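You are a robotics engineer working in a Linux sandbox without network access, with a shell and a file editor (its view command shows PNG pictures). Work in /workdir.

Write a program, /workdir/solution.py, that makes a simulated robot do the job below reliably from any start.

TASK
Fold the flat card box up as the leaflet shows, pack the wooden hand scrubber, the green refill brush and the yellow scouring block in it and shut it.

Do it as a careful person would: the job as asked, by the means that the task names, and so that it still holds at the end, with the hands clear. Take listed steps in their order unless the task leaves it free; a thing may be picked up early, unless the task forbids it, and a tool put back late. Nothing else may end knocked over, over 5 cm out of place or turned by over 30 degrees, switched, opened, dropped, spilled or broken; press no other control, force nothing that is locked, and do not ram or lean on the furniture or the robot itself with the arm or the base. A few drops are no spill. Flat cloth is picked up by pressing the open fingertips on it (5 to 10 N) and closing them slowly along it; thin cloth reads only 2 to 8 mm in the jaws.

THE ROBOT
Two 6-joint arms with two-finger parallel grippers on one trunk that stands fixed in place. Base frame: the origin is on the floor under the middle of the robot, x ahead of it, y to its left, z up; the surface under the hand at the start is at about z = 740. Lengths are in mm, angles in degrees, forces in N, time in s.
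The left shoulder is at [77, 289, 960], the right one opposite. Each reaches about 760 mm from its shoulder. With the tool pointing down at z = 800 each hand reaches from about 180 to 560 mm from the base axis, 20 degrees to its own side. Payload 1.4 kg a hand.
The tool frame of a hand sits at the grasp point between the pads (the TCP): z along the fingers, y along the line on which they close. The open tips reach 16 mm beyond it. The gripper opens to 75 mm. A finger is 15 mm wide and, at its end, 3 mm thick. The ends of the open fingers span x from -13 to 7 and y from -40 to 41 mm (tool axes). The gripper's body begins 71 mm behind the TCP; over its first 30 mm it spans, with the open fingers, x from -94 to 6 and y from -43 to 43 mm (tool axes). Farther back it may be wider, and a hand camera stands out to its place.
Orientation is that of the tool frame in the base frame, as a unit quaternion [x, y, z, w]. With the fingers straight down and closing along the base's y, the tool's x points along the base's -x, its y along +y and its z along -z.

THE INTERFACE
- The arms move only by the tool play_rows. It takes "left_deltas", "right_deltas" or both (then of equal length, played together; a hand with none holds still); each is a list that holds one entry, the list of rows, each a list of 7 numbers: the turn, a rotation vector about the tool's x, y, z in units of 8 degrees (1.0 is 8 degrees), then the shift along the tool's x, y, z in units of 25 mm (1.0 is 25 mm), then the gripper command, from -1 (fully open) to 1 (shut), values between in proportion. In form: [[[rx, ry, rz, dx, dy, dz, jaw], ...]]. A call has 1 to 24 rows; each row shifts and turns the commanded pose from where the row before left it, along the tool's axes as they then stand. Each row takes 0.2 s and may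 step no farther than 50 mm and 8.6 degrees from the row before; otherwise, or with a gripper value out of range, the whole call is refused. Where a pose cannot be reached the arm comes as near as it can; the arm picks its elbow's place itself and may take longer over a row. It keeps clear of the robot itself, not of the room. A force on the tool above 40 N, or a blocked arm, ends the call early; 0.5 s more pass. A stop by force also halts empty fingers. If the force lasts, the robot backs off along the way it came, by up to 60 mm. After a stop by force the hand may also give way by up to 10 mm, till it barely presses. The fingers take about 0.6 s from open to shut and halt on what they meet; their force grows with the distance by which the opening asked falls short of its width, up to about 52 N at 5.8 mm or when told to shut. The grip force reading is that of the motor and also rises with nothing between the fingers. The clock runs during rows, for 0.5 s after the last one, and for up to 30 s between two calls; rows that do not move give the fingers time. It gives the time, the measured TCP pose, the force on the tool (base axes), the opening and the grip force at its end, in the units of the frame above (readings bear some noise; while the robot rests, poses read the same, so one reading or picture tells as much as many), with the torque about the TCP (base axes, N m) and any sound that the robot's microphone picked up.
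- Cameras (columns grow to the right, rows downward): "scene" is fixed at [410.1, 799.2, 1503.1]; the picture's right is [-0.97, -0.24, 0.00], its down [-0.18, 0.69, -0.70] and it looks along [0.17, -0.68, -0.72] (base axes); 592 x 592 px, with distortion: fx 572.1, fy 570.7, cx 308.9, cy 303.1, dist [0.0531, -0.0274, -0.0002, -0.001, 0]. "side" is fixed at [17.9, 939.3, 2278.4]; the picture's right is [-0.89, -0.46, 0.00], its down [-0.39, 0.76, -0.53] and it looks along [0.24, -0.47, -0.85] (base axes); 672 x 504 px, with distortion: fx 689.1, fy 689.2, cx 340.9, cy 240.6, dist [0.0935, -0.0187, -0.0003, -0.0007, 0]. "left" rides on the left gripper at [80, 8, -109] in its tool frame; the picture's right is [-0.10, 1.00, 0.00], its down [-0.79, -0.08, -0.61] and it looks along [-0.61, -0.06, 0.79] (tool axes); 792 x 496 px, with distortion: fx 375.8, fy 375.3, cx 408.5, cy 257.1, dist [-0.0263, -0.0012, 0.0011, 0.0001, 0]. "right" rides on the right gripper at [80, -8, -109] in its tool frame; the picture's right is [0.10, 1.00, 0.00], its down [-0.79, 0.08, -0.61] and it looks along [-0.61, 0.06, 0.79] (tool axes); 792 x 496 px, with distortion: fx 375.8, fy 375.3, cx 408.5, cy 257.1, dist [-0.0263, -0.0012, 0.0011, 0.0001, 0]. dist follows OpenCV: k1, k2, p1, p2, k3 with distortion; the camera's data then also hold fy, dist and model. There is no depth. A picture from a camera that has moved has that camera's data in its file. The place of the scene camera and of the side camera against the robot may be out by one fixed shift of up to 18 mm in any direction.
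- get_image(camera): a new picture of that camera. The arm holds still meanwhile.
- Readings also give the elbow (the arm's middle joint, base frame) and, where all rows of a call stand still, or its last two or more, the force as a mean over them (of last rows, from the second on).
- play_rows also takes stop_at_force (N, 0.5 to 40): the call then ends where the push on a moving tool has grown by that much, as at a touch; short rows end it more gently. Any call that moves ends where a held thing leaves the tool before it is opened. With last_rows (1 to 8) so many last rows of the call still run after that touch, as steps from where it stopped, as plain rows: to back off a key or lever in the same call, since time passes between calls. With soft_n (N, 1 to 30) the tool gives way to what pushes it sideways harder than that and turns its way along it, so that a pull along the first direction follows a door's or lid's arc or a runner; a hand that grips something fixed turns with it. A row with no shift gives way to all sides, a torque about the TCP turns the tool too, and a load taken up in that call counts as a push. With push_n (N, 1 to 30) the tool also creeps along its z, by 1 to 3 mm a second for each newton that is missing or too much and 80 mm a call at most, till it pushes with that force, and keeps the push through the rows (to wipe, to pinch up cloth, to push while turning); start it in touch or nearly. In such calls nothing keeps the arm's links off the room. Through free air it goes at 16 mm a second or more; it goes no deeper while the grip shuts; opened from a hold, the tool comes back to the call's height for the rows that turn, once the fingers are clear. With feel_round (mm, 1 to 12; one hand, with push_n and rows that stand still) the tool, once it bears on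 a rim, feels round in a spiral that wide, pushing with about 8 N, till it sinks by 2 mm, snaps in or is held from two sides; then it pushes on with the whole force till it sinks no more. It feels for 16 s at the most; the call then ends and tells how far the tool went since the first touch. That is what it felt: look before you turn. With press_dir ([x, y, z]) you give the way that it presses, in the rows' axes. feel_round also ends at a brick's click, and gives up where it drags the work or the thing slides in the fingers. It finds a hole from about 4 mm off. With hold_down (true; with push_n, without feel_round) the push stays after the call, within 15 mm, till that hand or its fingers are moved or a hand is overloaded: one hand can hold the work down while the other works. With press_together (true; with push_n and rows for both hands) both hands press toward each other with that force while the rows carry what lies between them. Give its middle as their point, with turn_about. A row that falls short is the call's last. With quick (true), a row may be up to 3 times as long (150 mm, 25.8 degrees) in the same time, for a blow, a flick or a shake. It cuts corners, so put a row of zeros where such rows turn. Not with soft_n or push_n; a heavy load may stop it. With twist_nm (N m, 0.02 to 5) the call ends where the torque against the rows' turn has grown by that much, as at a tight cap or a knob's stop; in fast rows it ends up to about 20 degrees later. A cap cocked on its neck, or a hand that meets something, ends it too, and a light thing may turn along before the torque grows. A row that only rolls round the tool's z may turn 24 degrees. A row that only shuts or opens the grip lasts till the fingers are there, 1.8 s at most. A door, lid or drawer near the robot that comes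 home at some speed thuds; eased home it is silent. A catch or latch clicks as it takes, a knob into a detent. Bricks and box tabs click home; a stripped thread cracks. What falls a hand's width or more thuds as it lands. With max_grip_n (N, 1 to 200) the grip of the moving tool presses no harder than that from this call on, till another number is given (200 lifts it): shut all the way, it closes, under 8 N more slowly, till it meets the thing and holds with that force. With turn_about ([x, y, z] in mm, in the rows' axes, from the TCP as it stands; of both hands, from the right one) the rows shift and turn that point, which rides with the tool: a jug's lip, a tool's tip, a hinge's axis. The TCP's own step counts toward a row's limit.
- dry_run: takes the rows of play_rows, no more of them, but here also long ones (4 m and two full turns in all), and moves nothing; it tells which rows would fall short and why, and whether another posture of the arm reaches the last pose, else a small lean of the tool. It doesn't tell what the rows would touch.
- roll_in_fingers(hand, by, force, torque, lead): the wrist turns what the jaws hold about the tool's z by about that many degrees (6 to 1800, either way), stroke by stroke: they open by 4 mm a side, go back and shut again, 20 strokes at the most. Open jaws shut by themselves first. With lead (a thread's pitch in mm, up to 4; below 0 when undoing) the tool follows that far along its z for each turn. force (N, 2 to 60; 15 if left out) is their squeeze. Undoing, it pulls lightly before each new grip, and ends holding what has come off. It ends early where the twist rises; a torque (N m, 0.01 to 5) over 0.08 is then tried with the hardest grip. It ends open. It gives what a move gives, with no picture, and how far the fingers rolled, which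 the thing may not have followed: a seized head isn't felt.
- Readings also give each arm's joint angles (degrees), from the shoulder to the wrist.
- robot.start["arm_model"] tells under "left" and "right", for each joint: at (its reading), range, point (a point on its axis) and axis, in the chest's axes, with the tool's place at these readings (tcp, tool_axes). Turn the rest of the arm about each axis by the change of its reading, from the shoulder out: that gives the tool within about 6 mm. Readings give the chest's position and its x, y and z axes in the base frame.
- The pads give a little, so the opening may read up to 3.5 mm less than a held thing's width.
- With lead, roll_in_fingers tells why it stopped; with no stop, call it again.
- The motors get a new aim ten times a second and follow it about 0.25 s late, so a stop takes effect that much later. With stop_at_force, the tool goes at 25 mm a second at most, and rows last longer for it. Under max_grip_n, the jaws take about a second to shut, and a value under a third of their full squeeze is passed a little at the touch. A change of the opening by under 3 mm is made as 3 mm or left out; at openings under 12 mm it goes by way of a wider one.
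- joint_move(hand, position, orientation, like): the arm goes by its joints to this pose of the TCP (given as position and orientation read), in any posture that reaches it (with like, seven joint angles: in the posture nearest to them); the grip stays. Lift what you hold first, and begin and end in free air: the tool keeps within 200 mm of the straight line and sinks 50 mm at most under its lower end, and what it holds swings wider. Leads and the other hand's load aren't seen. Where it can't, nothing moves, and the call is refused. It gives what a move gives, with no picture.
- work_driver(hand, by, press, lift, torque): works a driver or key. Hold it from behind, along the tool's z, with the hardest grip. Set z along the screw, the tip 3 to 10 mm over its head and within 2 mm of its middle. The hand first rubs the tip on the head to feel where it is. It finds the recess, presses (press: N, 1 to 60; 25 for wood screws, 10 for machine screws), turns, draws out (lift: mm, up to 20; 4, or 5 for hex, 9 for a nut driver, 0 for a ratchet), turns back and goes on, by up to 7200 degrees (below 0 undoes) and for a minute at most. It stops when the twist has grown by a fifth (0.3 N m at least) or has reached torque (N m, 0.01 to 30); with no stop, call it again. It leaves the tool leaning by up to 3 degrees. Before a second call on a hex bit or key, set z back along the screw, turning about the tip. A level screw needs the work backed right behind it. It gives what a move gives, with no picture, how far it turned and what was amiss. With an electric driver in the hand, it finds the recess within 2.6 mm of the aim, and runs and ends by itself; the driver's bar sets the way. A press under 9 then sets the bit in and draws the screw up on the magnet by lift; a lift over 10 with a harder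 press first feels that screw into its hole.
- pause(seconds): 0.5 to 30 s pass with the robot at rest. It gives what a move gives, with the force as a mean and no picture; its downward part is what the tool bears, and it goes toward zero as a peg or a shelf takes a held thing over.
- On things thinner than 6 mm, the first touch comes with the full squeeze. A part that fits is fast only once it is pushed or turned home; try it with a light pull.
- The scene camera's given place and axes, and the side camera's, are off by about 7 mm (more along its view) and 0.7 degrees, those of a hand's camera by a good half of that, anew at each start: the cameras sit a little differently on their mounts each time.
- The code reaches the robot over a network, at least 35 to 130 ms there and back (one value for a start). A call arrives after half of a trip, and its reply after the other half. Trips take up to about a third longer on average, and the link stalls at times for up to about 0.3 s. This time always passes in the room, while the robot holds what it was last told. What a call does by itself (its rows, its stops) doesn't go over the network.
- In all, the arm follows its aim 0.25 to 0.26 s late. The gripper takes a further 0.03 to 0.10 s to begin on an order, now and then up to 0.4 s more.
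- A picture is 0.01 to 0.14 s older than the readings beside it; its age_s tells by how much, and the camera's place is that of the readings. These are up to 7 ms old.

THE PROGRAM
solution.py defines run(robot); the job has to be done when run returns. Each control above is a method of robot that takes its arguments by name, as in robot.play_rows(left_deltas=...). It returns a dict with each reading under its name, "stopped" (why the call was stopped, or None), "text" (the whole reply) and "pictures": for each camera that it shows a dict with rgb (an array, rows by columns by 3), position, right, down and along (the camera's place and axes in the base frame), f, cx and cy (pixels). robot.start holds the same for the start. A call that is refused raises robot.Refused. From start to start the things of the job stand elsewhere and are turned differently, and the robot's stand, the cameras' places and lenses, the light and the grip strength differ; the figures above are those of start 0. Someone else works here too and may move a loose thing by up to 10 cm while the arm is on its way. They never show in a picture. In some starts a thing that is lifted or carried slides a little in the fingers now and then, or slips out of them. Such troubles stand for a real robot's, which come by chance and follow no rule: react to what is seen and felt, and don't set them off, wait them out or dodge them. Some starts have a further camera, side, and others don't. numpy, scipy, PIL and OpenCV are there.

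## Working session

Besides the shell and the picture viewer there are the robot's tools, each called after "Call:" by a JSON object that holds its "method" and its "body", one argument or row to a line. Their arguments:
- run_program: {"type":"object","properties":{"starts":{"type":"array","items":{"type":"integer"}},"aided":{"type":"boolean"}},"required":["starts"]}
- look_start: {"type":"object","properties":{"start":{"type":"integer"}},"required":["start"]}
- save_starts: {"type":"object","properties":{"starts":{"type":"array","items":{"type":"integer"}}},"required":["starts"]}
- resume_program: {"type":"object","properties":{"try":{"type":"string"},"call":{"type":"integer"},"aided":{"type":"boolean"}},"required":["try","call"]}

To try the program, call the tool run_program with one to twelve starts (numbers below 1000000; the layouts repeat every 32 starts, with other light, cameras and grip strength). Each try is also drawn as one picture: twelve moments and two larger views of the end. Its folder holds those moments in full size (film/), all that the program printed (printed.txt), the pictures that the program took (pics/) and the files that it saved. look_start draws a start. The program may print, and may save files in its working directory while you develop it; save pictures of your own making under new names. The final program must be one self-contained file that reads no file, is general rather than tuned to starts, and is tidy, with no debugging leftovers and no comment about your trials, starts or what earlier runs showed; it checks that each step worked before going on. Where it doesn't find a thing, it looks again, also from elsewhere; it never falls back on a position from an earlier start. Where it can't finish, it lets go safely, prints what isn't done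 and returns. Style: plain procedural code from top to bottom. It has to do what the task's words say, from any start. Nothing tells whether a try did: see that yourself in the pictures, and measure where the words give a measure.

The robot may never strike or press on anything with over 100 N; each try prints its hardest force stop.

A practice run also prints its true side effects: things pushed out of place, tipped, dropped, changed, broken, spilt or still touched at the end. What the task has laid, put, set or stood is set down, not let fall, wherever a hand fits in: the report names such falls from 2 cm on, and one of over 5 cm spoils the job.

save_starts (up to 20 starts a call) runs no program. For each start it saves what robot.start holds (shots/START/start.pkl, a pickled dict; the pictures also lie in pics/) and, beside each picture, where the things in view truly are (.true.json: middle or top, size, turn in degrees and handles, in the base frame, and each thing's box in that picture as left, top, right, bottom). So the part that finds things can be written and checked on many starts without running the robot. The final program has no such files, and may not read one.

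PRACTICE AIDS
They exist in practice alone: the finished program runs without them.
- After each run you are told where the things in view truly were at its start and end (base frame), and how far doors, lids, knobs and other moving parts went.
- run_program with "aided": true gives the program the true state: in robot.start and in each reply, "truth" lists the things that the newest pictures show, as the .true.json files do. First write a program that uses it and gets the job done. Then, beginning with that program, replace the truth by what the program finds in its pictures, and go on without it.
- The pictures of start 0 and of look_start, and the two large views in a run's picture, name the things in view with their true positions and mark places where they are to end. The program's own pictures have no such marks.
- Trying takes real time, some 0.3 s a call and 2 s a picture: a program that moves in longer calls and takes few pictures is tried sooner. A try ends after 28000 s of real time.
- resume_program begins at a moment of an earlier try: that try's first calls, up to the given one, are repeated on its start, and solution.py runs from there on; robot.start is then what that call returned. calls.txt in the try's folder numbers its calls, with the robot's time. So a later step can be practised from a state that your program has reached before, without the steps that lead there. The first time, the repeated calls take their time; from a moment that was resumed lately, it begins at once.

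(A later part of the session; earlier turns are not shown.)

Call:
{"method": "run_program", "body": {
  "starts": [130,131,132,133,134,135,136,137,142,151,160,145],
  "aided": true
}}

```text
start 130: the program ran to its end; ended at 1775 s after 1032 calls; force stops 0; side effects: none; picture: runs/067_start130/film.png
truly, at the start (base frame, mm): flat card box middle [436.0, 205.0, 741.0], turned -76.0 degrees; wooden hand scrubber middle [557.0, -82.0, 754.0], turned 180.0 degrees; flat card box inside top [437.0, 205.0, 743.0], turned -76.0 degrees; green refill brush middle [548.0, -166.0, 754.0], turned -4.0 degrees; yellow scouring block middle [545.0, -251.0, 754.0], turned 173.0 degrees; flat card box inner wall middle [278.0, 166.0, 741.0], turned to 0.0 degrees (shut 90.0, open 0.0); flat card box wall top middle [306.0, 173.0, 741.0], turned to -0.0 degrees (shut 90.0, open 0.0); flat card box front wall middle [335.0, 180.0, 741.0], turned to -0.0 degrees (shut 90.0, open 0.0); grey order tray middle [551.0, -167.0, 746.0], turned 176.0 degrees; flat card box right front ear middle [366.0, 61.0, 741.0], turned to -0.0 degrees (shut 90.0, open 0.0); flat card box left front ear middle [307.0, 300.0, 741.0], turned to -0.0 degrees (shut 90.0, open 0.0); flat card box right side middle [465.0, 85.0, 741.0], turned to 0.0 degrees (shut 90.0, open 0.0); flat card box left side middle [406.0, 325.0, 741.0], turned to 0.0 degrees (shut 90.0, open 0.0); flat card box back wall middle [536.0, 230.0, 741.0], turned to -0.0 degrees (shut 90.0, open 0.0); flat card box right back ear middle [565.0, 110.0, 741.0], turned to 0.0 degrees (shut 90.0, open 0.0); flat card box left back ear middle [506.0, 349.0, 741.0], turned to 0.0 degrees (shut 90.0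, open 0.0)
truly, at the end (base frame, mm): flat card box middle [387.0, 115.0, 741.0], turned -7.0 degrees; wooden hand scrubber middle [416.0, 91.0, 753.0], turned 174.0 degrees; flat card box inside top [387.0, 117.0, 743.0], turned -7.0 degrees; green refill brush middle [417.0, 148.0, 753.0], turned 13.0 degrees; yellow scouring block middle [347.0, 134.0, 753.0], turned -97.0 degrees; flat card box left back ear middle [328.0, 196.0, 768.0], turned to 89.5 degrees (shut 90.0, open 0.0); flat card box back wall middle [396.0, 192.0, 768.0], turned to 87.8 degrees (shut 90.0, open 0.0); flat card box right back ear middle [462.0, 180.0, 768.0], turned to 89.5 degrees (shut 90.0, open 0.0); flat card box left lid wing middle [297.0, 130.0, 771.0], turned to 94.6 degrees (shut 90.0, open 0.0); flat card box lid middle [387.0, 122.0, 791.0], turned to 94.8 degrees (shut 90.0, open 0.0); flat card box left side middle [291.0, 126.0, 768.0], turned to 90.3 degrees (shut 90.0, open 0.0)
truly, parts that move: flat card box inner wall turns from 90 (shut) to 0 (open) degrees: 0 at the start, 0 to 109 on the way, 95.4 at the end; flat card box wall top turns from 90 (shut) to 0 (open) degrees: -0 at the start, -0 to 98.5 on the way, 83.8 at the end; flat card box front wall turns from 90 (shut) to 0 (open) degrees: -0 at the start, -1.6 to 90.5 on the way, 89.5 at the end; flat card box right front ear turns from 90 (shut) to 0 (open) degrees: -0 at the start, -44.1 to 164.6 on the way, 89.6 at the end; flat card box left front ear turns from 90 (shut) to 0 (open) degrees: -0 at the start, -49.4 to 163.7 on the way, 89.6 at the end; flat card box right side turns from 90 (shut) to 0 (open) degrees: 0 at the start, 0 to 150.9 on the way, 89.9 at the end; flat card box left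 side turns from 90 (shut) to 0 (open) degrees: 0 at the start, 0 to 152.5 on the way, 90.3 at the end; flat card box back wall turns from 90 (shut) to 0 (open) degrees: -0 at the start, -2.2 to 90.5 on the way, 87.8 at the end

start 131: the program ran to its end; ended at 2022 s after 1187 calls; force stops 3, the hardest at 40 N; side effects: none; picture: runs/067_start131/film.png
truly, at the start (base frame, mm): flat card box middle [431.0, 230.0, 741.0], turned -43.0 degrees; wooden hand scrubber middle [357.0, -82.0, 754.0], turned -102.0 degrees; flat card box inside top [432.0, 231.0, 743.0], turned -43.0 degrees; green refill brush middle [438.0, -109.0, 754.0], turned 74.0 degrees; yellow scouring block middle [520.0, -130.0, 754.0], turned -109.0 degrees; grey order tray middle [439.0, -106.0, 746.0], turned -106.0 degrees; flat card box left front ear middle [271.0, 239.0, 741.0], turned to -0.0 degrees (shut 90.0, open 0.0); flat card box inner wall middle [320.0, 111.0, 741.0], turned to 0.0 degrees (shut 90.0, open 0.0); flat card box wall top middle [340.0, 133.0, 741.0], turned to -0.0 degrees (shut 90.0, open 0.0); flat card box front wall middle [360.0, 155.0, 741.0], turned to -0.0 degrees (shut 90.0, open 0.0); flat card box right front ear middle [451.0, 71.0, 741.0], turned to -0.0 degrees (shut 90.0, open 0.0); flat card box left side middle [341.0, 314.0, 741.0], turned to 0.0 degrees (shut 90.0, open 0.0); flat card box left back ear middle [411.0, 389.0, 741.0], turned to 0.0 degrees (shut 90.0, open 0.0); flat card box right side middle [521.0, 146.0, 741.0], turned to 0.0 degrees (shut 90.0, open 0.0); flat card box back wall middle [501.0, 306.0, 741.0], turned to -0.0 degrees (shut 90.0, open 0.0); flat card box right back ear middle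 [591.0, 221.0, 741.0], turned to 0.0 degrees (shut 90.0, open 0.0)
truly, at the end (base frame, mm): flat card box middle [368.0, 96.0, 742.0], turned 6.0 degrees; wooden hand scrubber middle [357.0, -82.0, 754.0], turned -102.0 degrees; flat card box inside top [368.0, 98.0, 743.0], turned 6.0 degrees; green refill brush middle [438.0, -109.0, 754.0], turned 74.0 degrees; yellow scouring block middle [520.0, -130.0, 754.0], turned -109.0 degrees; flat card box lid flap middle [338.0, 390.0, 742.0], turned to 0.1 degrees (shut 90.0, open 0.0); flat card box lid middle [348.0, 297.0, 742.0], turned to -0.4 degrees (shut 90.0, open 0.0); flat card box left lid wing middle [236.0, 288.0, 742.0], turned to 0.0 degrees (shut 90.0, open 0.0); flat card box right lid wing middle [459.0, 311.0, 742.0], turned to 0.1 degrees (shut 90.0, open 0.0); flat card box back wall middle [358.0, 199.0, 742.0], turned to 0.3 degrees (shut 90.0, open 0.0); flat card box left back ear middle [291.0, 165.0, 770.0], turned to 83.7 degrees (shut 90.0, open 0.0); flat card box right back ear middle [428.0, 177.0, 768.0], turned to 89.1 degrees (shut 90.0, open 0.0); tea towel middle [541.0, 682.0, 760.0], its own corners [[654.0, 607.0, 769.0], [654.0, 756.0, 745.0], [440.0, 756.0, 745.0], [432.0, 611.0, 764.0]], 25% lying open; white towel tub middle [543.0, 680.0, 765.0], turned -90.0 degrees; flat card box left side middle [270.0, 86.0, 768.0], turned to 85.5 degrees (shut 90.0, open 0.0); flat card box right side middle [465.0, 106.0, 768.0], turned to 89.7 degrees (shut 90.0, open 0.0)
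truly, parts that move: flat card box left front ear turns from 90 (shut) to 0 (open) degrees: -0 at the start, -27.9 to 158.1 on the way, 84.5 at the end; flat card box inner wall turns from 90 (shut) to 0 (open) degrees: 0 at the start, 0 to 122.4 on the way, 73 at the end; flat card box wall top turns from 90 (shut) to 0 (open) degrees: -0 at the start, -0 to 72.8 on the way, 31.7 at the end; flat card box front wall turns from 90 (shut) to 0 (open) degrees: -0 at the start, -0 to 91.2 on the way, 52.4 at the end; flat card box right front ear turns from 90 (shut) to 0 (open) degrees: -0 at the start, -50.5 to 162.4 on the way, 88.6 at the end; flat card box left side turns from 90 (shut) to 0 (open) degrees: 0 at the start, 0 to 147 on the way, 85.5 at the end; flat card box left back ear turns from 90 (shut) to 0 (open) degrees: 0 at the start, -27.9 to 155.1 on the way, 83.7 at the end; flat card box right side turns from 90 (shut) to 0 (open) degrees: 0 at the start, 0 to 152.9 on the way, 89.7 at the end

start 132: the program ran to its end; ended at 1783 s after 1031 calls; force stops 0; side effects: none; picture: runs/067_start132/film.png
truly, at the start (base frame, mm): flat card box middle [416.0, 210.0, 741.0], turned -59.0 degrees; wooden hand scrubber middle [518.0, -73.0, 754.0], turned 140.0 degrees; flat card box inside top [418.0, 211.0, 743.0], turned -59.0 degrees; green refill brush middle [457.0, -132.0, 754.0], turned -44.0 degrees; yellow scouring block middle [400.0, -195.0, 754.0], turned 133.0 degrees; flat card box wall top middle [302.0, 141.0, 741.0], turned to -0.0 degrees (shut 90.0, open 0.0); flat card box inner wall middle [277.0, 126.0, 741.0], turned to -0.0 degrees (shut 90.0, open 0.0); flat card box front wall middle [328.0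, 157.0, 741.0], turned to -0.0 degrees (shut 90.0, open 0.0); flat card box left front ear middle [265.0, 263.0, 741.0], turned to -0.0 degrees (shut 90.0, open 0.0); grey order tray middle [459.0, -134.0, 746.0], turned 136.0 degrees; flat card box left side middle [353.0, 315.0, 741.0], turned to 0.0 degrees (shut 90.0, open 0.0); flat card box right front ear middle [391.0, 52.0, 741.0], turned to -0.0 degrees (shut 90.0, open 0.0); flat card box right side middle [479.0, 104.0, 741.0], turned to 0.0 degrees (shut 90.0, open 0.0); flat card box back wall middle [505.0, 263.0, 741.0], turned to -0.0 degrees (shut 90.0, open 0.0); flat card box left back ear middle [441.0, 368.0, 741.0], turned to 0.0 degrees (shut 90.0, open 0.0); flat card box right back ear middle [567.0, 157.0, 741.0], turned to 0.0 degrees (shut 90.0, open 0.0)
truly, at the end (base frame, mm): flat card box middle [382.0, 112.0, 741.0], turned -6.0 degrees; wooden hand scrubber middle [414.0, 88.0, 753.0], turned 175.0 degrees; flat card box inside top [382.0, 113.0, 743.0], turned -6.0 degrees; green refill brush middle [415.0, 146.0, 753.0], turned -37.0 degrees; yellow scouring block middle [340.0, 128.0, 753.0], turned -96.0 degrees; flat card box left back ear middle [323.0, 192.0, 768.0], turned to 89.5 degrees (shut 90.0, open 0.0); flat card box back wall middle [390.0, 189.0, 768.0], turned to 87.5 degrees (shut 90.0, open 0.0); flat card box right back ear middle [457.0, 177.0, 768.0], turned to 89.5 degrees (shut 90.0, open 0.0); flat card box left lid wing middle [292.0, 125.0, 776.0], turned to 94.1 degrees (shut 90.0, open 0.0); flat card box lid middle [383.0, 119.0, 796.0], turned to 91.4 degrees (shut 90.0, open 0.0); flat card box left side middle [286.0, 122.0, 768.0], turned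 to 90.2 degrees (shut 90.0, open 0.0); tea towel middle [541.0, 682.0, 760.0], its own corners [[654.0, 607.0, 769.0], [654.0, 756.0, 745.0], [440.0, 756.0, 745.0], [432.0, 611.0, 764.0]], 25% lying open; white towel tub middle [543.0, 680.0, 765.0], turned -90.0 degrees
truly, parts that move: flat card box wall top turns from 90 (shut) to 0 (open) degrees: -0 at the start, -0 to 98.8 on the way, 80.2 at the end; flat card box inner wall turns from 90 (shut) to 0 (open) degrees: -0 at the start, -0 to 109.9 on the way, 98.9 at the end; flat card box front wall turns from 90 (shut) to 0 (open) degrees: -0 at the start, -0.1 to 90.9 on the way, 89.5 at the end; flat card box left front ear turns from 90 (shut) to 0 (open) degrees: -0 at the start, -38.9 to 158.3 on the way, 89.6 at the end; flat card box left side turns from 90 (shut) to 0 (open) degrees: 0 at the start, 0 to 149.8 on the way, 90.2 at the end; flat card box right front ear turns from 90 (shut) to 0 (open) degrees: -0 at the start, -48.8 to 164.7 on the way, 89.6 at the end; flat card box right side turns from 90 (shut) to 0 (open) degrees: 0 at the start, 0 to 152.4 on the way, 90.1 at the end; flat card box back wall turns from 90 (shut) to 0 (open) degrees: -0 at the start, -1.6 to 90.5 on the way, 87.5 at the end

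start 133: the program ran to its end; ended at 1829 s after 1057 calls; force stops 0; side effects: none; picture: runs/067_start133/film.png
truly, at the start (base frame, mm): flat card box middle [459.0, 169.0, 741.0], turned -70.0 degrees; wooden hand scrubber middle [657.0, -171.0, 754.0], turned 50.0 degrees; flat card box inside top [460.0, 169.0, 743.0], turned -70.0 degrees; green refill brush middle [598.0, -110.0, 754.0], turned -134.0 degrees; yellow scouring block middle [535.0, -53.0, 754.0], turned 43.0 degrees; flat card box inner wall middle [306.0, 114.0, 741.0], turned to -0.0 degrees (shut 90.0, open 0.0); flat card box wall top middle [333.0, 123.0, 741.0], turned to -0.0 degrees (shut 90.0, open 0.0); flat card box front wall middle [362.0, 134.0, 741.0], turned to -0.0 degrees (shut 90.0, open 0.0); flat card box right front ear middle [404.0, 18.0, 741.0], turned to -0.0 degrees (shut 90.0, open 0.0); flat card box left front ear middle [321.0, 250.0, 741.0], turned to -0.0 degrees (shut 90.0, open 0.0); flat card box right side middle [500.0, 53.0, 741.0], turned to -0.0 degrees (shut 90.0, open 0.0); flat card box left side middle [417.0, 284.0, 741.0], turned to 0.0 degrees (shut 90.0, open 0.0); flat card box back wall middle [556.0, 204.0, 741.0], turned to -0.0 degrees (shut 90.0, open 0.0); flat card box right back ear middle [597.0, 88.0, 741.0], turned to 0.0 degrees (shut 90.0, open 0.0); flat card box left back ear middle [514.0, 319.0, 741.0], turned to 0.0 degrees (shut 90.0, open 0.0); grey order tray middle [596.0, -112.0, 746.0], turned 46.0 degrees
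truly, at the end (base frame, mm): flat card box middle [390.0, 114.0, 741.0], turned -8.0 degrees; wooden hand scrubber middle [427.0, 87.0, 753.0], turned -8.0 degrees; flat card box inside top [390.0, 116.0, 743.0], turned -8.0 degrees; green refill brush middle [424.0, 149.0, 753.0], turned -48.0 degrees; yellow scouring block middle [348.0, 125.0, 753.0], turned 82.0 degrees; flat card box left back ear middle [334.0, 196.0, 767.0], turned to 89.5 degrees (shut 90.0, open 0.0); flat card box back wall middle [401.0, 191.0, 768.0], turned to 87.8 degrees (shut 90.0, open 0.0); flat card box right back ear middle [467.0, 177.0, 768.0], turned to 89.5 degrees (shut 90.0, open 0.0); flat card box left lid wing middle [300.0, 132.0, 771.0], turned to 92.9 degrees (shut 90.0, open 0.0); flat card box lid middle [391.0, 121.0, 791.0], turned to 94.8 degrees (shut 90.0, open 0.0); flat card box left side middle [295.0, 128.0, 768.0], turned to 91.1 degrees (shut 90.0, open 0.0); flat card box right lid wing middle [479.0, 106.0, 771.0], turned to 98.7 degrees (shut 90.0, open 0.0)
truly, parts that move: flat card box inner wall turns from 90 (shut) to 0 (open) degrees: -0 at the start, -1.5 to 111 on the way, 98.8 at the end; flat card box wall top turns from 90 (shut) to 0 (open) degrees: -0 at the start, -0 to 98.2 on the way, 80.3 at the end; flat card box front wall turns from 90 (shut) to 0 (open) degrees: -0 at the start, -0.1 to 90.5 on the way, 89.6 at the end; flat card box right front ear turns from 90 (shut) to 0 (open) degrees: -0 at the start, -55.9 to 169.1 on the way, 89.6 at the end; flat card box left front ear turns from 90 (shut) to 0 (open) degrees: -0 at the start, -28.9 to 162.9 on the way, 89.6 at the end; flat card box right side turns from 90 (shut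) to 0 (open) degrees: -0 at the start, -0 to 154.4 on the way, 90.6 at the end; flat card box left side turns from 90 (shut) to 0 (open) degrees: 0 at the start, 0 to 147.2 on the way, 91.1 at the end; flat card box back wall turns from 90 (shut) to 0 (open) degrees: -0 at the start, -1.3 to 90.5 on the way, 87.8 at the end

start 134: the program ran to its end; ended at 2369 s after 1291 calls; force stops 0; side effects: none; picture: runs/067_start134/film.png
truly, at the start (base frame, mm): flat card box middle [534.0, 69.0, 741.0], turned 44.0 degrees; wooden hand scrubber middle [576.0, -315.0, 754.0], turned 80.0 degrees; flat card box inside top [532.0, 70.0, 743.0], turned 44.0 degrees; green refill brush middle [495.0, -292.0, 754.0], turned -104.0 degrees; yellow scouring block middle [411.0, -275.0, 754.0], turned 73.0 degrees; flat card box left back ear middle [374.0, 56.0, 741.0], turned to 0.0 degrees (shut 90.0, open 0.0); flat card box left lid wing middle [310.0, 136.0, 741.0], turned to 0.0 degrees (shut 90.0, open 0.0); flat card box left side middle [446.0, -17.0, 741.0], turned to 0.0 degrees (shut 90.0, open 0.0); flat card box lid middle [393.0, 213.0, 741.0], turned to 0.0 degrees (shut 90.0, open 0.0); flat card box back wall middle [461.0, 143.0, 741.0], turned to -0.0 degrees (shut 90.0, open 0.0); flat card box lid flap middle [327.0, 279.0, 741.0], turned to 0.0 degrees (shut 90.0, open 0.0); flat card box left front ear middle [518.0, -90.0, 741.0], turned to -0.0 degrees (shut 90.0, open 0.0); flat card box right lid wing middle [471.0, 294.0, 741.0], turned to 0.0 degrees (shut 90.0, open 0.0); flat card box front wall middle [606.0, -5.0, 741.0], turned to -0.0 degrees (shut 90.0, open 0.0); flat card box right back ear middle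 [550.0, 228.0, 741.0], turned to 0.0 degrees (shut 90.0, open 0.0); grey order tray middle [494.0, -295.0, 746.0], turned 76.0 degrees
truly, at the end (base frame, mm): flat card box middle [378.0, 103.0, 741.0], turned 3.0 degrees; wooden hand scrubber middle [417.0, 86.0, 753.0], turned -177.0 degrees; flat card box inside top [378.0, 105.0, 743.0], turned 3.0 degrees; green refill brush middle [404.0, 143.0, 753.0], turned -11.0 degrees; yellow scouring block middle [336.0, 113.0, 753.0], turned 93.0 degrees; flat card box lid flap middle [370.0, 274.0, 925.0], turned to 45.2 degrees (shut 90.0, open 0.0); flat card box lid middle [371.0, 252.0, 839.0], turned to 26.5 degrees (shut 90.0, open 0.0); flat card box left lid wing middle [282.0, 231.0, 851.0], turned to 94.4 degrees (shut 90.0, open 0.0); flat card box right lid wing middle [463.0, 239.0, 851.0], turned to 91.7 degrees (shut 90.0, open 0.0); flat card box back wall middle [374.0, 201.0, 758.0], turned to 38.3 degrees (shut 90.0, open 0.0); grey order tray middle [500.0, -301.0, 746.0], turned 77.0 degrees; flat card box left back ear middle [308.0, 175.0, 768.0], turned to 86.7 degrees (shut 90.0, open 0.0); flat card box right back ear middle [442.0, 181.0, 769.0], turned to 87.8 degrees (shut 90.0, open 0.0); tea towel middle [591.0, 532.0, 760.0], its own corners [[704.0, 457.0, 769.0], [704.0, 606.0, 745.0], [490.0, 606.0, 745.0], [482.0, 461.0, 764.0]], 25% lying open; white towel tub middle [593.0, 530.0, 765.0], turned -90.0 degrees; flat card box left side middle [282.0, 99.0, 768.0], turned to 90.4 degrees (shut 90.0, open 0.0)
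truly, parts that move: flat card box left back ear turns from 90 (shut) to 0 (open) degrees: 0 at the start, -31.5 to 157.7 on the way, 86.7 at the end; flat card box left lid wing turns from 90 (shut) to 0 (open) degrees: 0 at the start, 0 to 167.3 on the way, 94.4 at the end; flat card box left side turns from 90 (shut) to 0 (open) degrees: 0 at the start, 0 to 147.9 on the way, 90.4 at the end; flat card box lid turns from 90 (shut) to 0 (open) degrees: 0 at the start, -0.9 to 56.2 on the way, 26.5 at the end; flat card box back wall turns from 90 (shut) to 0 (open) degrees: -0 at the start, -1.1 to 90.5 on the way, 38.3 at the end; flat card box lid flap turns from 90 (shut) to 0 (open) degrees: 0 at the start, -0.8 to 87.9 on the way, 45.2 at the end; flat card box left front ear turns from 90 (shut) to 0 (open) degrees: -0 at the start, -31.6 to 164.3 on the way, 89.6 at the end; flat card box right lid wing turns from 90 (shut) to 0 (open) degrees: 0 at the start, 0 to 168.4 on the way, 91.7 at the end

start 135: the program ran to its end; ended at 1653 s after 931 calls; force stops 0; side effects: none; picture: runs/067_start135/film.png
truly, at the start (base frame, mm): flat card box middle [336.0, 131.0, 741.0], turned -86.0 degrees; wooden hand scrubber middle [352.0, -306.0, 754.0], turned -40.0 degrees; flat card box inside top [338.0, 132.0, 743.0], turned -86.0 degrees; green refill brush middle [413.0, -247.0, 754.0], turned 136.0 degrees; yellow scouring block middle [470.0, -183.0, 754.0], turned -47.0 degrees; flat card box front wall middle [233.0, 124.0, 741.0], turned to -0.0 degrees (shut 90.0, open 0.0); grey order tray middle [411.0, -244.0, 746.0], turned -44.0 degrees; flat card box wall top middle [203.0, 122.0, 741.0], turned to -0.0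 degrees (shut 90.0, open 0.0); flat card box right side middle [345.0, 9.0, 741.0], turned to 0.0 degrees (shut 90.0, open 0.0); flat card box back wall middle [439.0, 139.0, 741.0], turned to -0.0 degrees (shut 90.0, open 0.0); flat card box left side middle [327.0, 254.0, 741.0], turned to 0.0 degrees (shut 90.0, open 0.0); flat card box right front ear middle [242.0, 2.0, 741.0], turned to -0.0 degrees (shut 90.0, open 0.0); flat card box inner wall middle [174.0, 120.0, 741.0], turned to -0.0 degrees (shut 90.0, open 0.0); flat card box left front ear middle [225.0, 247.0, 741.0], turned to -0.0 degrees (shut 90.0, open 0.0); flat card box right back ear middle [447.0, 16.0, 741.0], turned to 0.0 degrees (shut 90.0, open 0.0); flat card box left back ear middle [430.0, 261.0, 741.0], turned to 0.0 degrees (shut 90.0, open 0.0)
truly, at the end (base frame, mm): flat card box middle [383.0, 110.0, 741.0], turned -8.0 degrees; wooden hand scrubber middle [415.0, 87.0, 753.0], turned -7.0 degrees; flat card box inside top [383.0, 112.0, 743.0], turned -8.0 degrees; tea towel middle [491.0, 582.0, 760.0], its own corners [[604.0, 507.0, 769.0], [604.0, 656.0, 745.0], [390.0, 656.0, 745.0], [382.0, 511.0, 764.0]], 25% lying open; white towel tub middle [493.0, 580.0, 765.0], turned -90.0 degrees; flat card box left back ear middle [326.0, 192.0, 768.0], turned to 89.5 degrees (shut 90.0, open 0.0); grey order tray middle [424.0, -233.0, 746.0], turned -44.0 degrees; flat card box back wall middle [393.0, 187.0, 768.0], turned to 87.8 degrees (shut 90.0, open 0.0); flat card box right back ear middle [459.0, 174.0, 768.0], turned to 89.5 degrees (shut 90.0, open 0.0); flat card box left lid wing middle [293.0, 127.0, 771.0], turned to 91.7 degrees (shut 90.0, open 0.0);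 flat card box lid middle [384.0, 117.0, 791.0], turned to 94.9 degrees (shut 90.0, open 0.0); flat card box left side middle [287.0, 123.0, 768.0], turned to 90.5 degrees (shut 90.0, open 0.0)
truly, parts that move: flat card box front wall turns from 90 (shut) to 0 (open) degrees: -0 at the start, -0 to 90.5 on the way, 89.5 at the end; flat card box wall top turns from 90 (shut) to 0 (open) degrees: -0 at the start, -0 to 98.6 on the way, 81.4 at the end; flat card box right side turns from 90 (shut) to 0 (open) degrees: 0 at the start, 0 to 152.2 on the way, 89.9 at the end; flat card box back wall turns from 90 (shut) to 0 (open) degrees: -0 at the start, -1.3 to 90.5 on the way, 87.8 at the end; flat card box left side turns from 90 (shut) to 0 (open) degrees: 0 at the start, 0 to 148.9 on the way, 90.5 at the end; flat card box right front ear turns from 90 (shut) to 0 (open) degrees: -0 at the start, -47.7 to 162.6 on the way, 89.6 at the end; flat card box inner wall turns from 90 (shut) to 0 (open) degrees: -0 at the start, -0 to 109.2 on the way, 97.7 at the end; flat card box left front ear turns from 90 (shut) to 0 (open) degrees: -0 at the start, -35.3 to 168.7 on the way, 89.6 at the end

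start 136: the program ran to its end; ended at 1877 s after 1058 calls; force stops 0; side effects: none; picture: runs/067_start136/film.png
truly, at the start (base frame, mm): flat card box middle [412.0, 329.0, 741.0], turned -138.0 degrees; wooden hand scrubber middle [524.0, -156.0, 754.0], turned 63.0 degrees; flat card box inside top [413.0, 327.0, 743.0], turned -138.0 degrees; green refill brush middle [453.0, -110.0, 754.0], turned -121.0 degrees; yellow scouring block middle [378.0, -69.0, 754.0], turned 56.0 degrees; flat card box right side middle [320.0, 246.0, 741.0], turned to 0.0 degrees (shut 90.0, open 0.0); flat card box right front ear middle [252.0, 322.0, 741.0], turned to -0.0 degrees (shut 90.0, open 0.0); flat card box right back ear middle [389.0, 170.0, 741.0], turned to 0.0 degrees (shut 90.0, open 0.0); flat card box front wall middle [342.0, 405.0, 741.0], turned to -0.0 degrees (shut 90.0, open 0.0); flat card box wall top middle [322.0, 427.0, 741.0], turned to -0.0 degrees (shut 90.0, open 0.0); flat card box back wall middle [481.0, 252.0, 741.0], turned to -0.0 degrees (shut 90.0, open 0.0); flat card box inner wall middle [303.0, 449.0, 741.0], turned to 0.0 degrees (shut 90.0, open 0.0); flat card box right lid wing middle [466.0, 102.0, 741.0], turned to 0.0 degrees (shut 90.0, open 0.0); flat card box left side middle [503.0, 411.0, 741.0], turned to 0.0 degrees (shut 90.0, open 0.0); flat card box left front ear middle [434.0, 487.0, 741.0], turned to -0.0 degrees (shut 90.0, open 0.0); flat card box lid middle [547.0, 180.0, 741.0], turned to 0.0 degrees (shut 90.0, open 0.0)
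truly, at the end (base frame, mm): flat card box middle [397.0, 117.0, 741.0], turned -8.0 degrees; wooden hand scrubber middle [424.0, 93.0, 753.0], turned -8.0 degrees; flat card box inside top [397.0, 118.0, 743.0], turned -8.0 degrees; green refill brush middle [425.0, 148.0, 753.0], turned -33.0 degrees; yellow scouring block middle [356.0, 133.0, 753.0], turned 81.0 degrees; flat card box left back ear middle [341.0, 199.0, 768.0], turned to 89.5 degrees (shut 90.0, open 0.0); flat card box back wall middle [408.0, 194.0, 768.0], turned to 87.8 degrees (shut 90.0, open 0.0); flat card box left lid wing middle [307.0, 134.0, 771.0], turned to 90.2 degrees (shut 90.0, open 0.0); flat card box right back ear middle [474.0, 180.0, 767.0], turned to 89.5 degrees (shut 90.0, open 0.0); flat card box left side middle [302.0, 130.0, 768.0], turned to 90.4 degrees (shut 90.0, open 0.0); flat card box lid middle [398.0, 124.0, 791.0], turned to 94.8 degrees (shut 90.0, open 0.0); tea towel middle [491.0, 732.0, 760.0], its own corners [[604.0, 657.0, 769.0], [604.0, 806.0, 745.0], [390.0, 806.0, 745.0], [382.0, 661.0, 764.0]], 25% lying open; white towel tub middle [493.0, 730.0, 765.0], turned -90.0 degrees; flat card box right lid wing middle [486.0, 109.0, 771.0], turned to 98.9 degrees (shut 90.0, open 0.0)
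truly, parts that move: flat card box right side turns from 90 (shut) to 0 (open) degrees: 0 at the start, 0 to 153.4 on the way, 91.2 at the end; flat card box right front ear turns from 90 (shut) to 0 (open) degrees: -0 at the start, -52.8 to 164.6 on the way, 89.6 at the end; flat card box right back ear turns from 90 (shut) to 0 (open) degrees: 0 at the start, -52.7 to 162.1 on the way, 89.5 at the end; flat card box front wall turns from 90 (shut) to 0 (open) degrees: -0 at the start, -0 to 91.2 on the way, 89.6 at the end; flat card box wall top turns from 90 (shut) to 0 (open) degrees: -0 at the start, -0 to 98.7 on the way, 80.4 at the end; flat card box back wall turns from 90 (shut) to 0 (open) degrees: -0 at the start, -1.2 to 90.5 on the way, 87.8 at the end; flat card box inner wall turns from 90 (shut) to 0 (open) degrees: 0 at the start, -1.3 to 108.9 on the way, 98.7 at the end; flat card box right lid wing turns from 90 (shut) to 0 (open) degrees: 0 at the start, 0 to 172 on the way, 98.9 at the end

start 137: the program ran to its end; ended at 2027 s after 1111 calls; force stops 0; side effects: none; picture: runs/067_start137/film.png
truly, at the start (base frame, mm): flat card box middle [371.0, 196.0, 741.0], turned -87.0 degrees; wooden hand scrubber middle [485.0, -87.0, 754.0], turned 104.0 degrees; flat card box inside top [372.0, 196.0, 743.0], turned -87.0 degrees; green refill brush middle [400.0, -99.0, 754.0], turned -80.0 degrees; yellow scouring block middle [317.0, -116.0, 754.0], turned 97.0 degrees; flat card box front wall middle [267.0, 192.0, 741.0], turned to -0.0 degrees (shut 90.0, open 0.0); grey order tray middle [401.0, -102.0, 746.0], turned 100.0 degrees; flat card box wall top middle [238.0, 190.0, 741.0], turned to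 -0.0 degrees (shut 90.0, open 0.0); flat card box left side middle [365.0, 319.0, 741.0], turned to -0.0 degrees (shut 90.0, open 0.0); flat card box right side middle [376.0, 73.0, 741.0], turned to -0.0 degrees (shut 90.0, open 0.0); flat card box back wall middle [474.0, 201.0, 741.0], turned to -0.0 degrees (shut 90.0, open 0.0); flat card box inner wall middle [208.0, 189.0, 741.0], turned to -0.0 degrees (shut 90.0, open 0.0); flat card box left front ear middle [263.0, 315.0, 741.0], turned to -0.0 degrees (shut 90.0, open 0.0); flat card box right front ear middle [274.0, 69.0, 741.0], turned to -0.0 degrees (shut 90.0, open 0.0); flat card box left back ear middle [468.0, 324.0, 741.0], turned to 0.0 degrees (shut 90.0, open 0.0); flat card box right back ear middle [479.0, 78.0, 741.0], turned to 0.0 degrees (shut 90.0, open 0.0)
truly, at the end (base frame, mm): flat card box middle [382.0, 107.0, 741.0], turned -8.0 degrees; wooden hand scrubber middle [413.0, 80.0, 753.0], turned 173.0 degrees; flat card box inside top [383.0, 108.0, 743.0], turned -8.0 degrees; green refill brush middle [412.0, 139.0, 753.0], turned -56.0 degrees; yellow scouring block middle [339.0, 125.0, 753.0], turned 82.0 degrees; flat card box left back ear middle [325.0, 188.0, 768.0], turned to 89.5 degrees (shut 90.0, open 0.0); flat card box back wall middle [393.0, 184.0, 768.0], turned to 87.8 degrees (shut 90.0, open 0.0); flat card box right back ear middle [458.0, 171.0, 768.0], turned to 89.5 degrees (shut 90.0, open 0.0); flat card box left lid wing middle [293.0, 123.0, 771.0], turned to 94.2 degrees (shut 90.0, open 0.0); flat card box lid middle [383.0, 114.0, 791.0], turned to 94.8 degrees (shut 90.0, open 0.0); flat card box left side middle [287.0, 119.0, 768.0], turned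 to 89.7 degrees (shut 90.0, open 0.0)
truly, parts that move: flat card box front wall turns from 90 (shut) to 0 (open) degrees: -0 at the start, -0.1 to 90.5 on the way, 89.5 at the end; flat card box wall top turns from 90 (shut) to 0 (open) degrees: -0 at the start, -0 to 98.6 on the way, 80.6 at the end; flat card box left side turns from 90 (shut) to 0 (open) degrees: -0 at the start, -0 to 149.5 on the way, 89.7 at the end; flat card box right side turns from 90 (shut) to 0 (open) degrees: -0 at the start, -0 to 158.4 on the way, 90.4 at the end; flat card box back wall turns from 90 (shut) to 0 (open) degrees: -0 at the start, -0.5 to 90.5 on the way, 87.8 at the end; flat card box inner wall turns from 90 (shut) to 0 (open) degrees: -0 at the start, -3 to 104.9 on the way, 98.5 at the end; flat card box left front ear turns from 90 (shut) to 0 (open) degrees: -0 at the start, -38 to 161.4 on the way, 89.6 at the end; flat card box right front ear turns from 90 (shut) to 0 (open) degrees: -0 at the start, -69 to 159.4 on the way, 89.6 at the end

start 142: the program ran to its end; ended at 1728 s after 1002 calls; force stops 0; side effects: none; picture: runs/067_start142/film.png
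truly, at the start (base frame, mm): flat card box middle [431.0, 197.0, 741.0], turned 25.0 degrees; wooden hand scrubber middle [429.0, -173.0, 754.0], turned -68.0 degrees; flat card box inside top [430.0, 198.0, 743.0], turned 25.0 degrees; green refill brush middle [511.0, -150.0, 754.0], turned 108.0 degrees; yellow scouring block middle [591.0, -121.0, 754.0], turned -75.0 degrees; flat card box left side middle [319.0, 144.0, 741.0], turned to -0.0 degrees (shut 90.0, open 0.0); flat card box left front ear middle [363.0, 51.0, 741.0], turned to -0.0 degrees (shut 90.0, open 0.0); flat card box left back ear middle [276.0, 237.0, 741.0], turned to 0.0 degrees (shut 90.0, open 0.0); flat card box front wall middle [475.0, 103.0, 741.0], turned to -0.0 degrees (shut 90.0, open 0.0); flat card box wall top middle [488.0, 77.0, 741.0], turned to -0.0 degrees (shut 90.0, open 0.0); flat card box back wall middle [386.0, 290.0, 741.0], turned to -0.0 degrees (shut 90.0, open 0.0); flat card box inner wall middle [500.0, 50.0, 741.0], turned to 0.0 degrees (shut 90.0, open 0.0); flat card box left lid wing middle [242.0, 334.0, 741.0], turned to 0.0 degrees (shut 90.0, open 0.0); flat card box right side middle [542.0, 250.0, 741.0], turned to -0.0 degrees (shut 90.0, open 0.0); flat card box lid middle [345.0, 379.0, 741.0], turned to -0.0 degrees (shut 90.0, open 0.0); flat card box right front ear middle [586.0, 157.0, 741.0], turned to -0.0 degrees (shut 90.0, open 0.0)
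truly, at the end (base frame, mm): flat card box middle [395.0, 106.0, 741.0], turned -8.0 degrees; wooden hand scrubber middle [426.0, 80.0, 753.0], turned -8.0 degrees; flat card box inside top [395.0, 108.0, 743.0], turned -8.0 degrees; green refill brush middle [426.0, 137.0, 753.0], turned -160.0 degrees; yellow scouring block middle [349.0, 114.0, 753.0], turned 83.0 degrees; flat card box left back ear middle [338.0, 188.0, 768.0], turned to 89.5 degrees (shut 90.0, open 0.0); flat card box back wall middle [405.0, 183.0, 768.0], turned to 87.8 degrees (shut 90.0, open 0.0); flat card box left lid wing middle [305.0, 123.0, 771.0], turned to 92.5 degrees (shut 90.0, open 0.0); flat card box right back ear middle [471.0, 170.0, 768.0], turned to 89.5 degrees (shut 90.0, open 0.0); flat card box left side middle [299.0, 119.0, 768.0], turned to 90.1 degrees (shut 90.0, open 0.0); flat card box lid middle [396.0, 113.0, 791.0], turned to 94.9 degrees (shut 90.0, open 0.0)
truly, parts that move: flat card box left side turns from 90 (shut) to 0 (open) degrees: -0 at the start, -0 to 146.9 on the way, 90.1 at the end; flat card box left front ear turns from 90 (shut) to 0 (open) degrees: -0 at the start, -27.9 to 149.4 on the way, 89.6 at the end; flat card box left back ear turns from 90 (shut) to 0 (open) degrees: 0 at the start, -27.9 to 156.7 on the way, 89.5 at the end; flat card box front wall turns from 90 (shut) to 0 (open) degrees: -0 at the start, -0.1 to 90.5 on the way, 89.6 at the end; flat card box wall top turns from 90 (shut) to 0 (open) degrees: -0 at the start, -0 to 98.8 on the way, 80.1 at the end; flat card box back wall turns from 90 (shut) to 0 (open) degrees: -0 at the start, -1.7 to 90.5 on the way, 87.8 at the end; flat card box inner wall turns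 from 90 (shut) to 0 (open) degrees: 0 at the start, 0 to 110.3 on the way, 99.1 at the end; flat card box left lid wing turns from 90 (shut) to 0 (open) degrees: 0 at the start, 0 to 172 on the way, 92.5 at the end

start 151: the program ran to its end; ended at 1889 s after 1045 calls; force stops 0; side effects: none; picture: runs/067_start151/film.png
truly, at the start (base frame, mm): flat card box middle [474.0, 178.0, 741.0], turned -13.0 degrees; wooden hand scrubber middle [616.0, -153.0, 754.0], turned 120.0 degrees; flat card box inside top [475.0, 179.0, 743.0], turned -13.0 degrees; green refill brush middle [539.0, -187.0, 754.0], turned -64.0 degrees; yellow scouring block middle [464.0, -227.0, 754.0], turned 113.0 degrees; grey order tray middle [540.0, -190.0, 746.0], turned 116.0 degrees; flat card box left front ear middle [331.0, 106.0, 741.0], turned to -0.0 degrees (shut 90.0, open 0.0); flat card box left side middle [355.0, 206.0, 741.0], turned to 0.0 degrees (shut 90.0, open 0.0); flat card box inner wall middle [437.0, 19.0, 741.0], turned to 0.0 degrees (shut 90.0, open 0.0); flat card box wall top middle [444.0, 48.0, 741.0], turned to -0.0 degrees (shut 90.0, open 0.0); flat card box front wall middle [451.0, 77.0, 741.0], turned to -0.0 degrees (shut 90.0, open 0.0); flat card box left back ear middle [378.0, 306.0, 741.0], turned to 0.0 degrees (shut 90.0, open 0.0); flat card box right front ear middle [571.0, 49.0, 741.0], turned to -0.0 degrees (shut 90.0, open 0.0); flat card box back wall middle [498.0, 278.0, 741.0], turned to -0.0 degrees (shut 90.0, open 0.0); flat card box right side middle [594.0, 149.0, 741.0], turned to 0.0 degrees (shut 90.0, open 0.0)
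truly, at the end (base frame, mm): flat card box middle [396.0, 106.0, 741.0], turned -7.0 degrees; wooden hand scrubber middle [432.0, 85.0, 753.0], turned 175.0 degrees; flat card box inside top [396.0, 108.0, 743.0], turned -7.0 degrees; green refill brush middle [425.0, 139.0, 753.0], turned 32.0 degrees; yellow scouring block middle [353.0, 119.0, 753.0], turned 83.0 degrees; flat card box left back ear middle [338.0, 187.0, 768.0], turned to 89.5 degrees (shut 90.0, open 0.0); flat card box back wall middle [405.0, 183.0, 768.0], turned to 87.8 degrees (shut 90.0, open 0.0); flat card box right back ear middle [472.0, 171.0, 768.0], turned to 89.5 degrees (shut 90.0, open 0.0); flat card box left lid wing middle [307.0, 122.0, 771.0], turned to 95.5 degrees (shut 90.0, open 0.0); flat card box left side middle [300.0, 118.0, 768.0], turned to 89.9 degrees (shut 90.0, open 0.0); flat card box lid middle [397.0, 113.0, 791.0], turned to 94.8 degrees (shut 90.0, open 0.0); grey order tray middle [550.0, -186.0, 746.0], turned 116.0 degrees
truly, parts that move: flat card box left front ear turns from 90 (shut) to 0 (open) degrees: -0 at the start, -36.6 to 156.6 on the way, 89.6 at the end; flat card box left side turns from 90 (shut) to 0 (open) degrees: 0 at the start, 0 to 149.2 on the way, 89.9 at the end; flat card box inner wall turns from 90 (shut) to 0 (open) degrees: 0 at the start, -0.2 to 108.2 on the way, 95.8 at the end; flat card box wall top turns from 90 (shut) to 0 (open) degrees: -0 at the start, -0.4 to 97.1 on the way, 83.3 at the end; flat card box front wall turns from 90 (shut) to 0 (open) degrees: -0 at the start, -0 to 90.9 on the way, 89.5 at the end; flat card box left back ear turns from 90 (shut) to 0 (open) degrees: 0 at the start, -36.6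 to 162.4 on the way, 89.5 at the end; flat card box right front ear turns from 90 (shut) to 0 (open) degrees: -0 at the start, -33.4 to 158.6 on the way, 89.6 at the end; flat card box back wall turns from 90 (shut) to 0 (open) degrees: -0 at the start, -1.2 to 90.5 on the way, 87.8 at the end

start 160: the program ran to its end; ended at 1757 s after 987 calls; force stops 0; side effects: none; picture: runs/067_start160/film.png
truly, at the start (base frame, mm): flat card box middle [530.0, 149.0, 741.0], turned 33.0 degrees; wooden hand scrubber middle [359.0, -213.0, 754.0], turned -93.0 degrees; flat card box inside top [529.0, 150.0, 743.0], turned 33.0 degrees; green refill brush middle [443.0, -227.0, 754.0], turned 83.0 degrees; yellow scouring block middle [527.0, -235.0, 754.0], turned -100.0 degrees; flat card box left back ear middle [371.0, 168.0, 741.0], turned to 0.0 degrees (shut 90.0, open 0.0); flat card box left side middle [427.0, 82.0, 741.0], turned to 0.0 degrees (shut 90.0, open 0.0); flat card box left lid wing middle [325.0, 259.0, 741.0], turned to 0.0 degrees (shut 90.0, open 0.0); flat card box left front ear middle [483.0, -4.0, 741.0], turned to -0.0 degrees (shut 90.0, open 0.0); grey order tray middle [443.0, -224.0, 746.0], turned -97.0 degrees; flat card box back wall middle [474.0, 235.0, 741.0], turned to -0.0 degrees (shut 90.0, open 0.0); flat card box lid middle [420.0, 318.0, 741.0], turned to 0.0 degrees (shut 90.0, open 0.0); flat card box front wall middle [587.0, 62.0, 741.0], turned to -0.0 degrees (shut 90.0, open 0.0); flat card box wall top middle [603.0, 37.0, 741.0], turned to -0.0 degrees (shut 90.0, open 0.0); flat card box lid flap middle [369.0, 396.0, 741.0], turned to 0.0 degrees (shut 90.0, open 0.0); flat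 card box inner wall middle [619.0, 13.0, 741.0], turned to 0.0 degrees (shut 90.0, open 0.0)
truly, at the end (base frame, mm): flat card box middle [390.0, 110.0, 741.0], turned -7.0 degrees; wooden hand scrubber middle [422.0, 86.0, 753.0], turned -7.0 degrees; flat card box inside top [390.0, 111.0, 743.0], turned -7.0 degrees; green refill brush middle [423.0, 146.0, 753.0], turned -135.0 degrees; yellow scouring block middle [347.0, 123.0, 753.0], turned -96.0 degrees; flat card box left back ear middle [333.0, 191.0, 768.0], turned to 89.5 degrees (shut 90.0, open 0.0); flat card box back wall middle [400.0, 187.0, 768.0], turned to 87.8 degrees (shut 90.0, open 0.0); grey order tray middle [464.0, -227.0, 746.0], turned -97.0 degrees; flat card box right back ear middle [466.0, 174.0, 768.0], turned to 89.6 degrees (shut 90.0, open 0.0); flat card box left lid wing middle [301.0, 126.0, 771.0], turned to 94.2 degrees (shut 90.0, open 0.0); flat card box lid middle [391.0, 117.0, 791.0], turned to 94.8 degrees (shut 90.0, open 0.0); flat card box left side middle [295.0, 122.0, 768.0], turned to 90.5 degrees (shut 90.0, open 0.0)
truly, parts that move: flat card box left back ear turns from 90 (shut) to 0 (open) degrees: 0 at the start, -41.2 to 163.7 on the way, 89.5 at the end; flat card box left side turns from 90 (shut) to 0 (open) degrees: 0 at the start, 0 to 150.1 on the way, 90.5 at the end; flat card box left lid wing turns from 90 (shut) to 0 (open) degrees: 0 at the start, 0 to 171.1 on the way, 94.2 at the end; flat card box left front ear turns from 90 (shut) to 0 (open) degrees: -0 at the start, -41.3 to 162.6 on the way, 89.6 at the end; flat card box back wall turns from 90 (shut) to 0 (open) degrees: -0 at the start, -1 to 90.5 on the way, 87.8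 at the end; flat card box lid turns from 90 (shut) to 0 (open) degrees: 0 at the start, -0.5 to 94.8 on the way, 94.8 at the end; flat card box front wall turns from 90 (shut) to 0 (open) degrees: -0 at the start, -4.8 to 90.5 on the way, 89.5 at the end; flat card box wall top turns from 90 (shut) to 0 (open) degrees: -0 at the start, -0 to 98.6 on the way, 80.5 at the end

start 145: the program ran to its end; ended at 2382 s after 1252 calls; force stops 0; side effects: none; picture: runs/067_start145/film.png
truly, at the start (base frame, mm): flat card box middle [447.0, 260.0, 741.0], turned -84.0 degrees; wooden hand scrubber middle [618.0, 11.0, 754.0], turned 100.0 degrees; flat card box inside top [448.0, 260.0, 743.0], turned -84.0 degrees; green refill brush middle [533.0, 6.0, 754.0], turned -84.0 degrees; yellow scouring block middle [449.0, -5.0, 754.0], turned 93.0 degrees; flat card box wall top middle [314.0, 247.0, 741.0], turned to -0.0 degrees (shut 90.0, open 0.0); flat card box front wall middle [344.0, 250.0, 741.0], turned to -0.0 degrees (shut 90.0, open 0.0); flat card box inner wall middle [285.0, 244.0, 741.0], turned to -0.0 degrees (shut 90.0, open 0.0); flat card box right front ear middle [357.0, 127.0, 741.0], turned to -0.0 degrees (shut 90.0, open 0.0); flat card box left front ear middle [332.0, 372.0, 741.0], turned to -0.0 degrees (shut 90.0, open 0.0); flat card box right side middle [459.0, 137.0, 741.0], turned to 0.0 degrees (shut 90.0, open 0.0); flat card box left side middle [434.0, 383.0, 741.0], turned to 0.0 degrees (shut 90.0, open 0.0); flat card box back wall middle [549.0, 270.0, 741.0], turned to -0.0 degrees (shut 90.0, open 0.0); flat card box right back ear middle [561.0, 148.0, 741.0], turned to 0.0 degrees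 (shut 90.0, open 0.0); flat card box left back ear middle [537.0, 393.0, 741.0], turned to 0.0 degrees (shut 90.0, open 0.0); grey order tray middle [534.0, 3.0, 746.0], turned 96.0 degrees
truly, at the end (base frame, mm): flat card box middle [363.0, 148.0, 741.0], turned 2.0 degrees; wooden hand scrubber middle [400.0, 130.0, 753.0], turned -178.0 degrees; flat card box inside top [362.0, 149.0, 743.0], turned 2.0 degrees; green refill brush middle [381.0, 199.0, 753.0], turned -7.0 degrees; yellow scouring block middle [319.0, 163.0, 753.0], turned 93.0 degrees; flat card box back wall middle [360.0, 225.0, 768.0], turned to 87.8 degrees (shut 90.0, open 0.0); flat card box left back ear middle [293.0, 219.0, 768.0], turned to 89.5 degrees (shut 90.0, open 0.0); flat card box right back ear middle [427.0, 224.0, 768.0], turned to 89.5 degrees (shut 90.0, open 0.0); flat card box lid middle [362.0, 155.0, 791.0], turned to 94.7 degrees (shut 90.0, open 0.0); flat card box left lid wing middle [271.0, 149.0, 771.0], turned to 92.2 degrees (shut 90.0, open 0.0); flat card box left side middle [266.0, 144.0, 768.0], turned to 90.6 degrees (shut 90.0, open 0.0); flat card box right lid wing middle [454.0, 156.0, 771.0], turned to 91.7 degrees (shut 90.0, open 0.0); flat card box right side middle [459.0, 151.0, 768.0], turned to 89.9 degrees (shut 90.0, open 0.0); flat card box wall top middle [365.0, 74.0, 795.0], turned to 79.6 degrees (shut 90.0, open 0.0); flat card box lid flap middle [365.0, 83.0, 766.0], turned to 85.1 degrees (shut 90.0, open 0.0)
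truly, parts that move: flat card box wall top turns from 90 (shut) to 0 (open) degrees: -0 at the start, -0 to 98.3 on the way, 79.6 at the end; flat card box front wall turns from 90 (shut) to 0 (open) degrees: -0 at the start, -0 to 91.3 on the way, 89.6 at the end; flat card box inner wall turns from 90 (shut) to 0 (open) degrees: -0 at the start, -0 to 110.5 on the way, 99.5 at the end; flat card box right front ear turns from 90 (shut) to 0 (open) degrees: -0 at the start, -57 to 165.9 on the way, 89.6 at the end; flat card box left front ear turns from 90 (shut) to 0 (open) degrees: -0 at the start, -58 to 163.9 on the way, 89.6 at the end; flat card box right side turns from 90 (shut) to 0 (open) degrees: 0 at the start, 0 to 154.6 on the way, 89.9 at the end; flat card box left side turns from 90 (shut) to 0 (open) degrees: 0 at the start, 0 to 155 on the way, 90.6 at the end; flat card box back wall turns from 90 (shut) to 0 (open) degrees: -0 at the start, -1.1 to 90.5 on the way, 87.8 at the end
```

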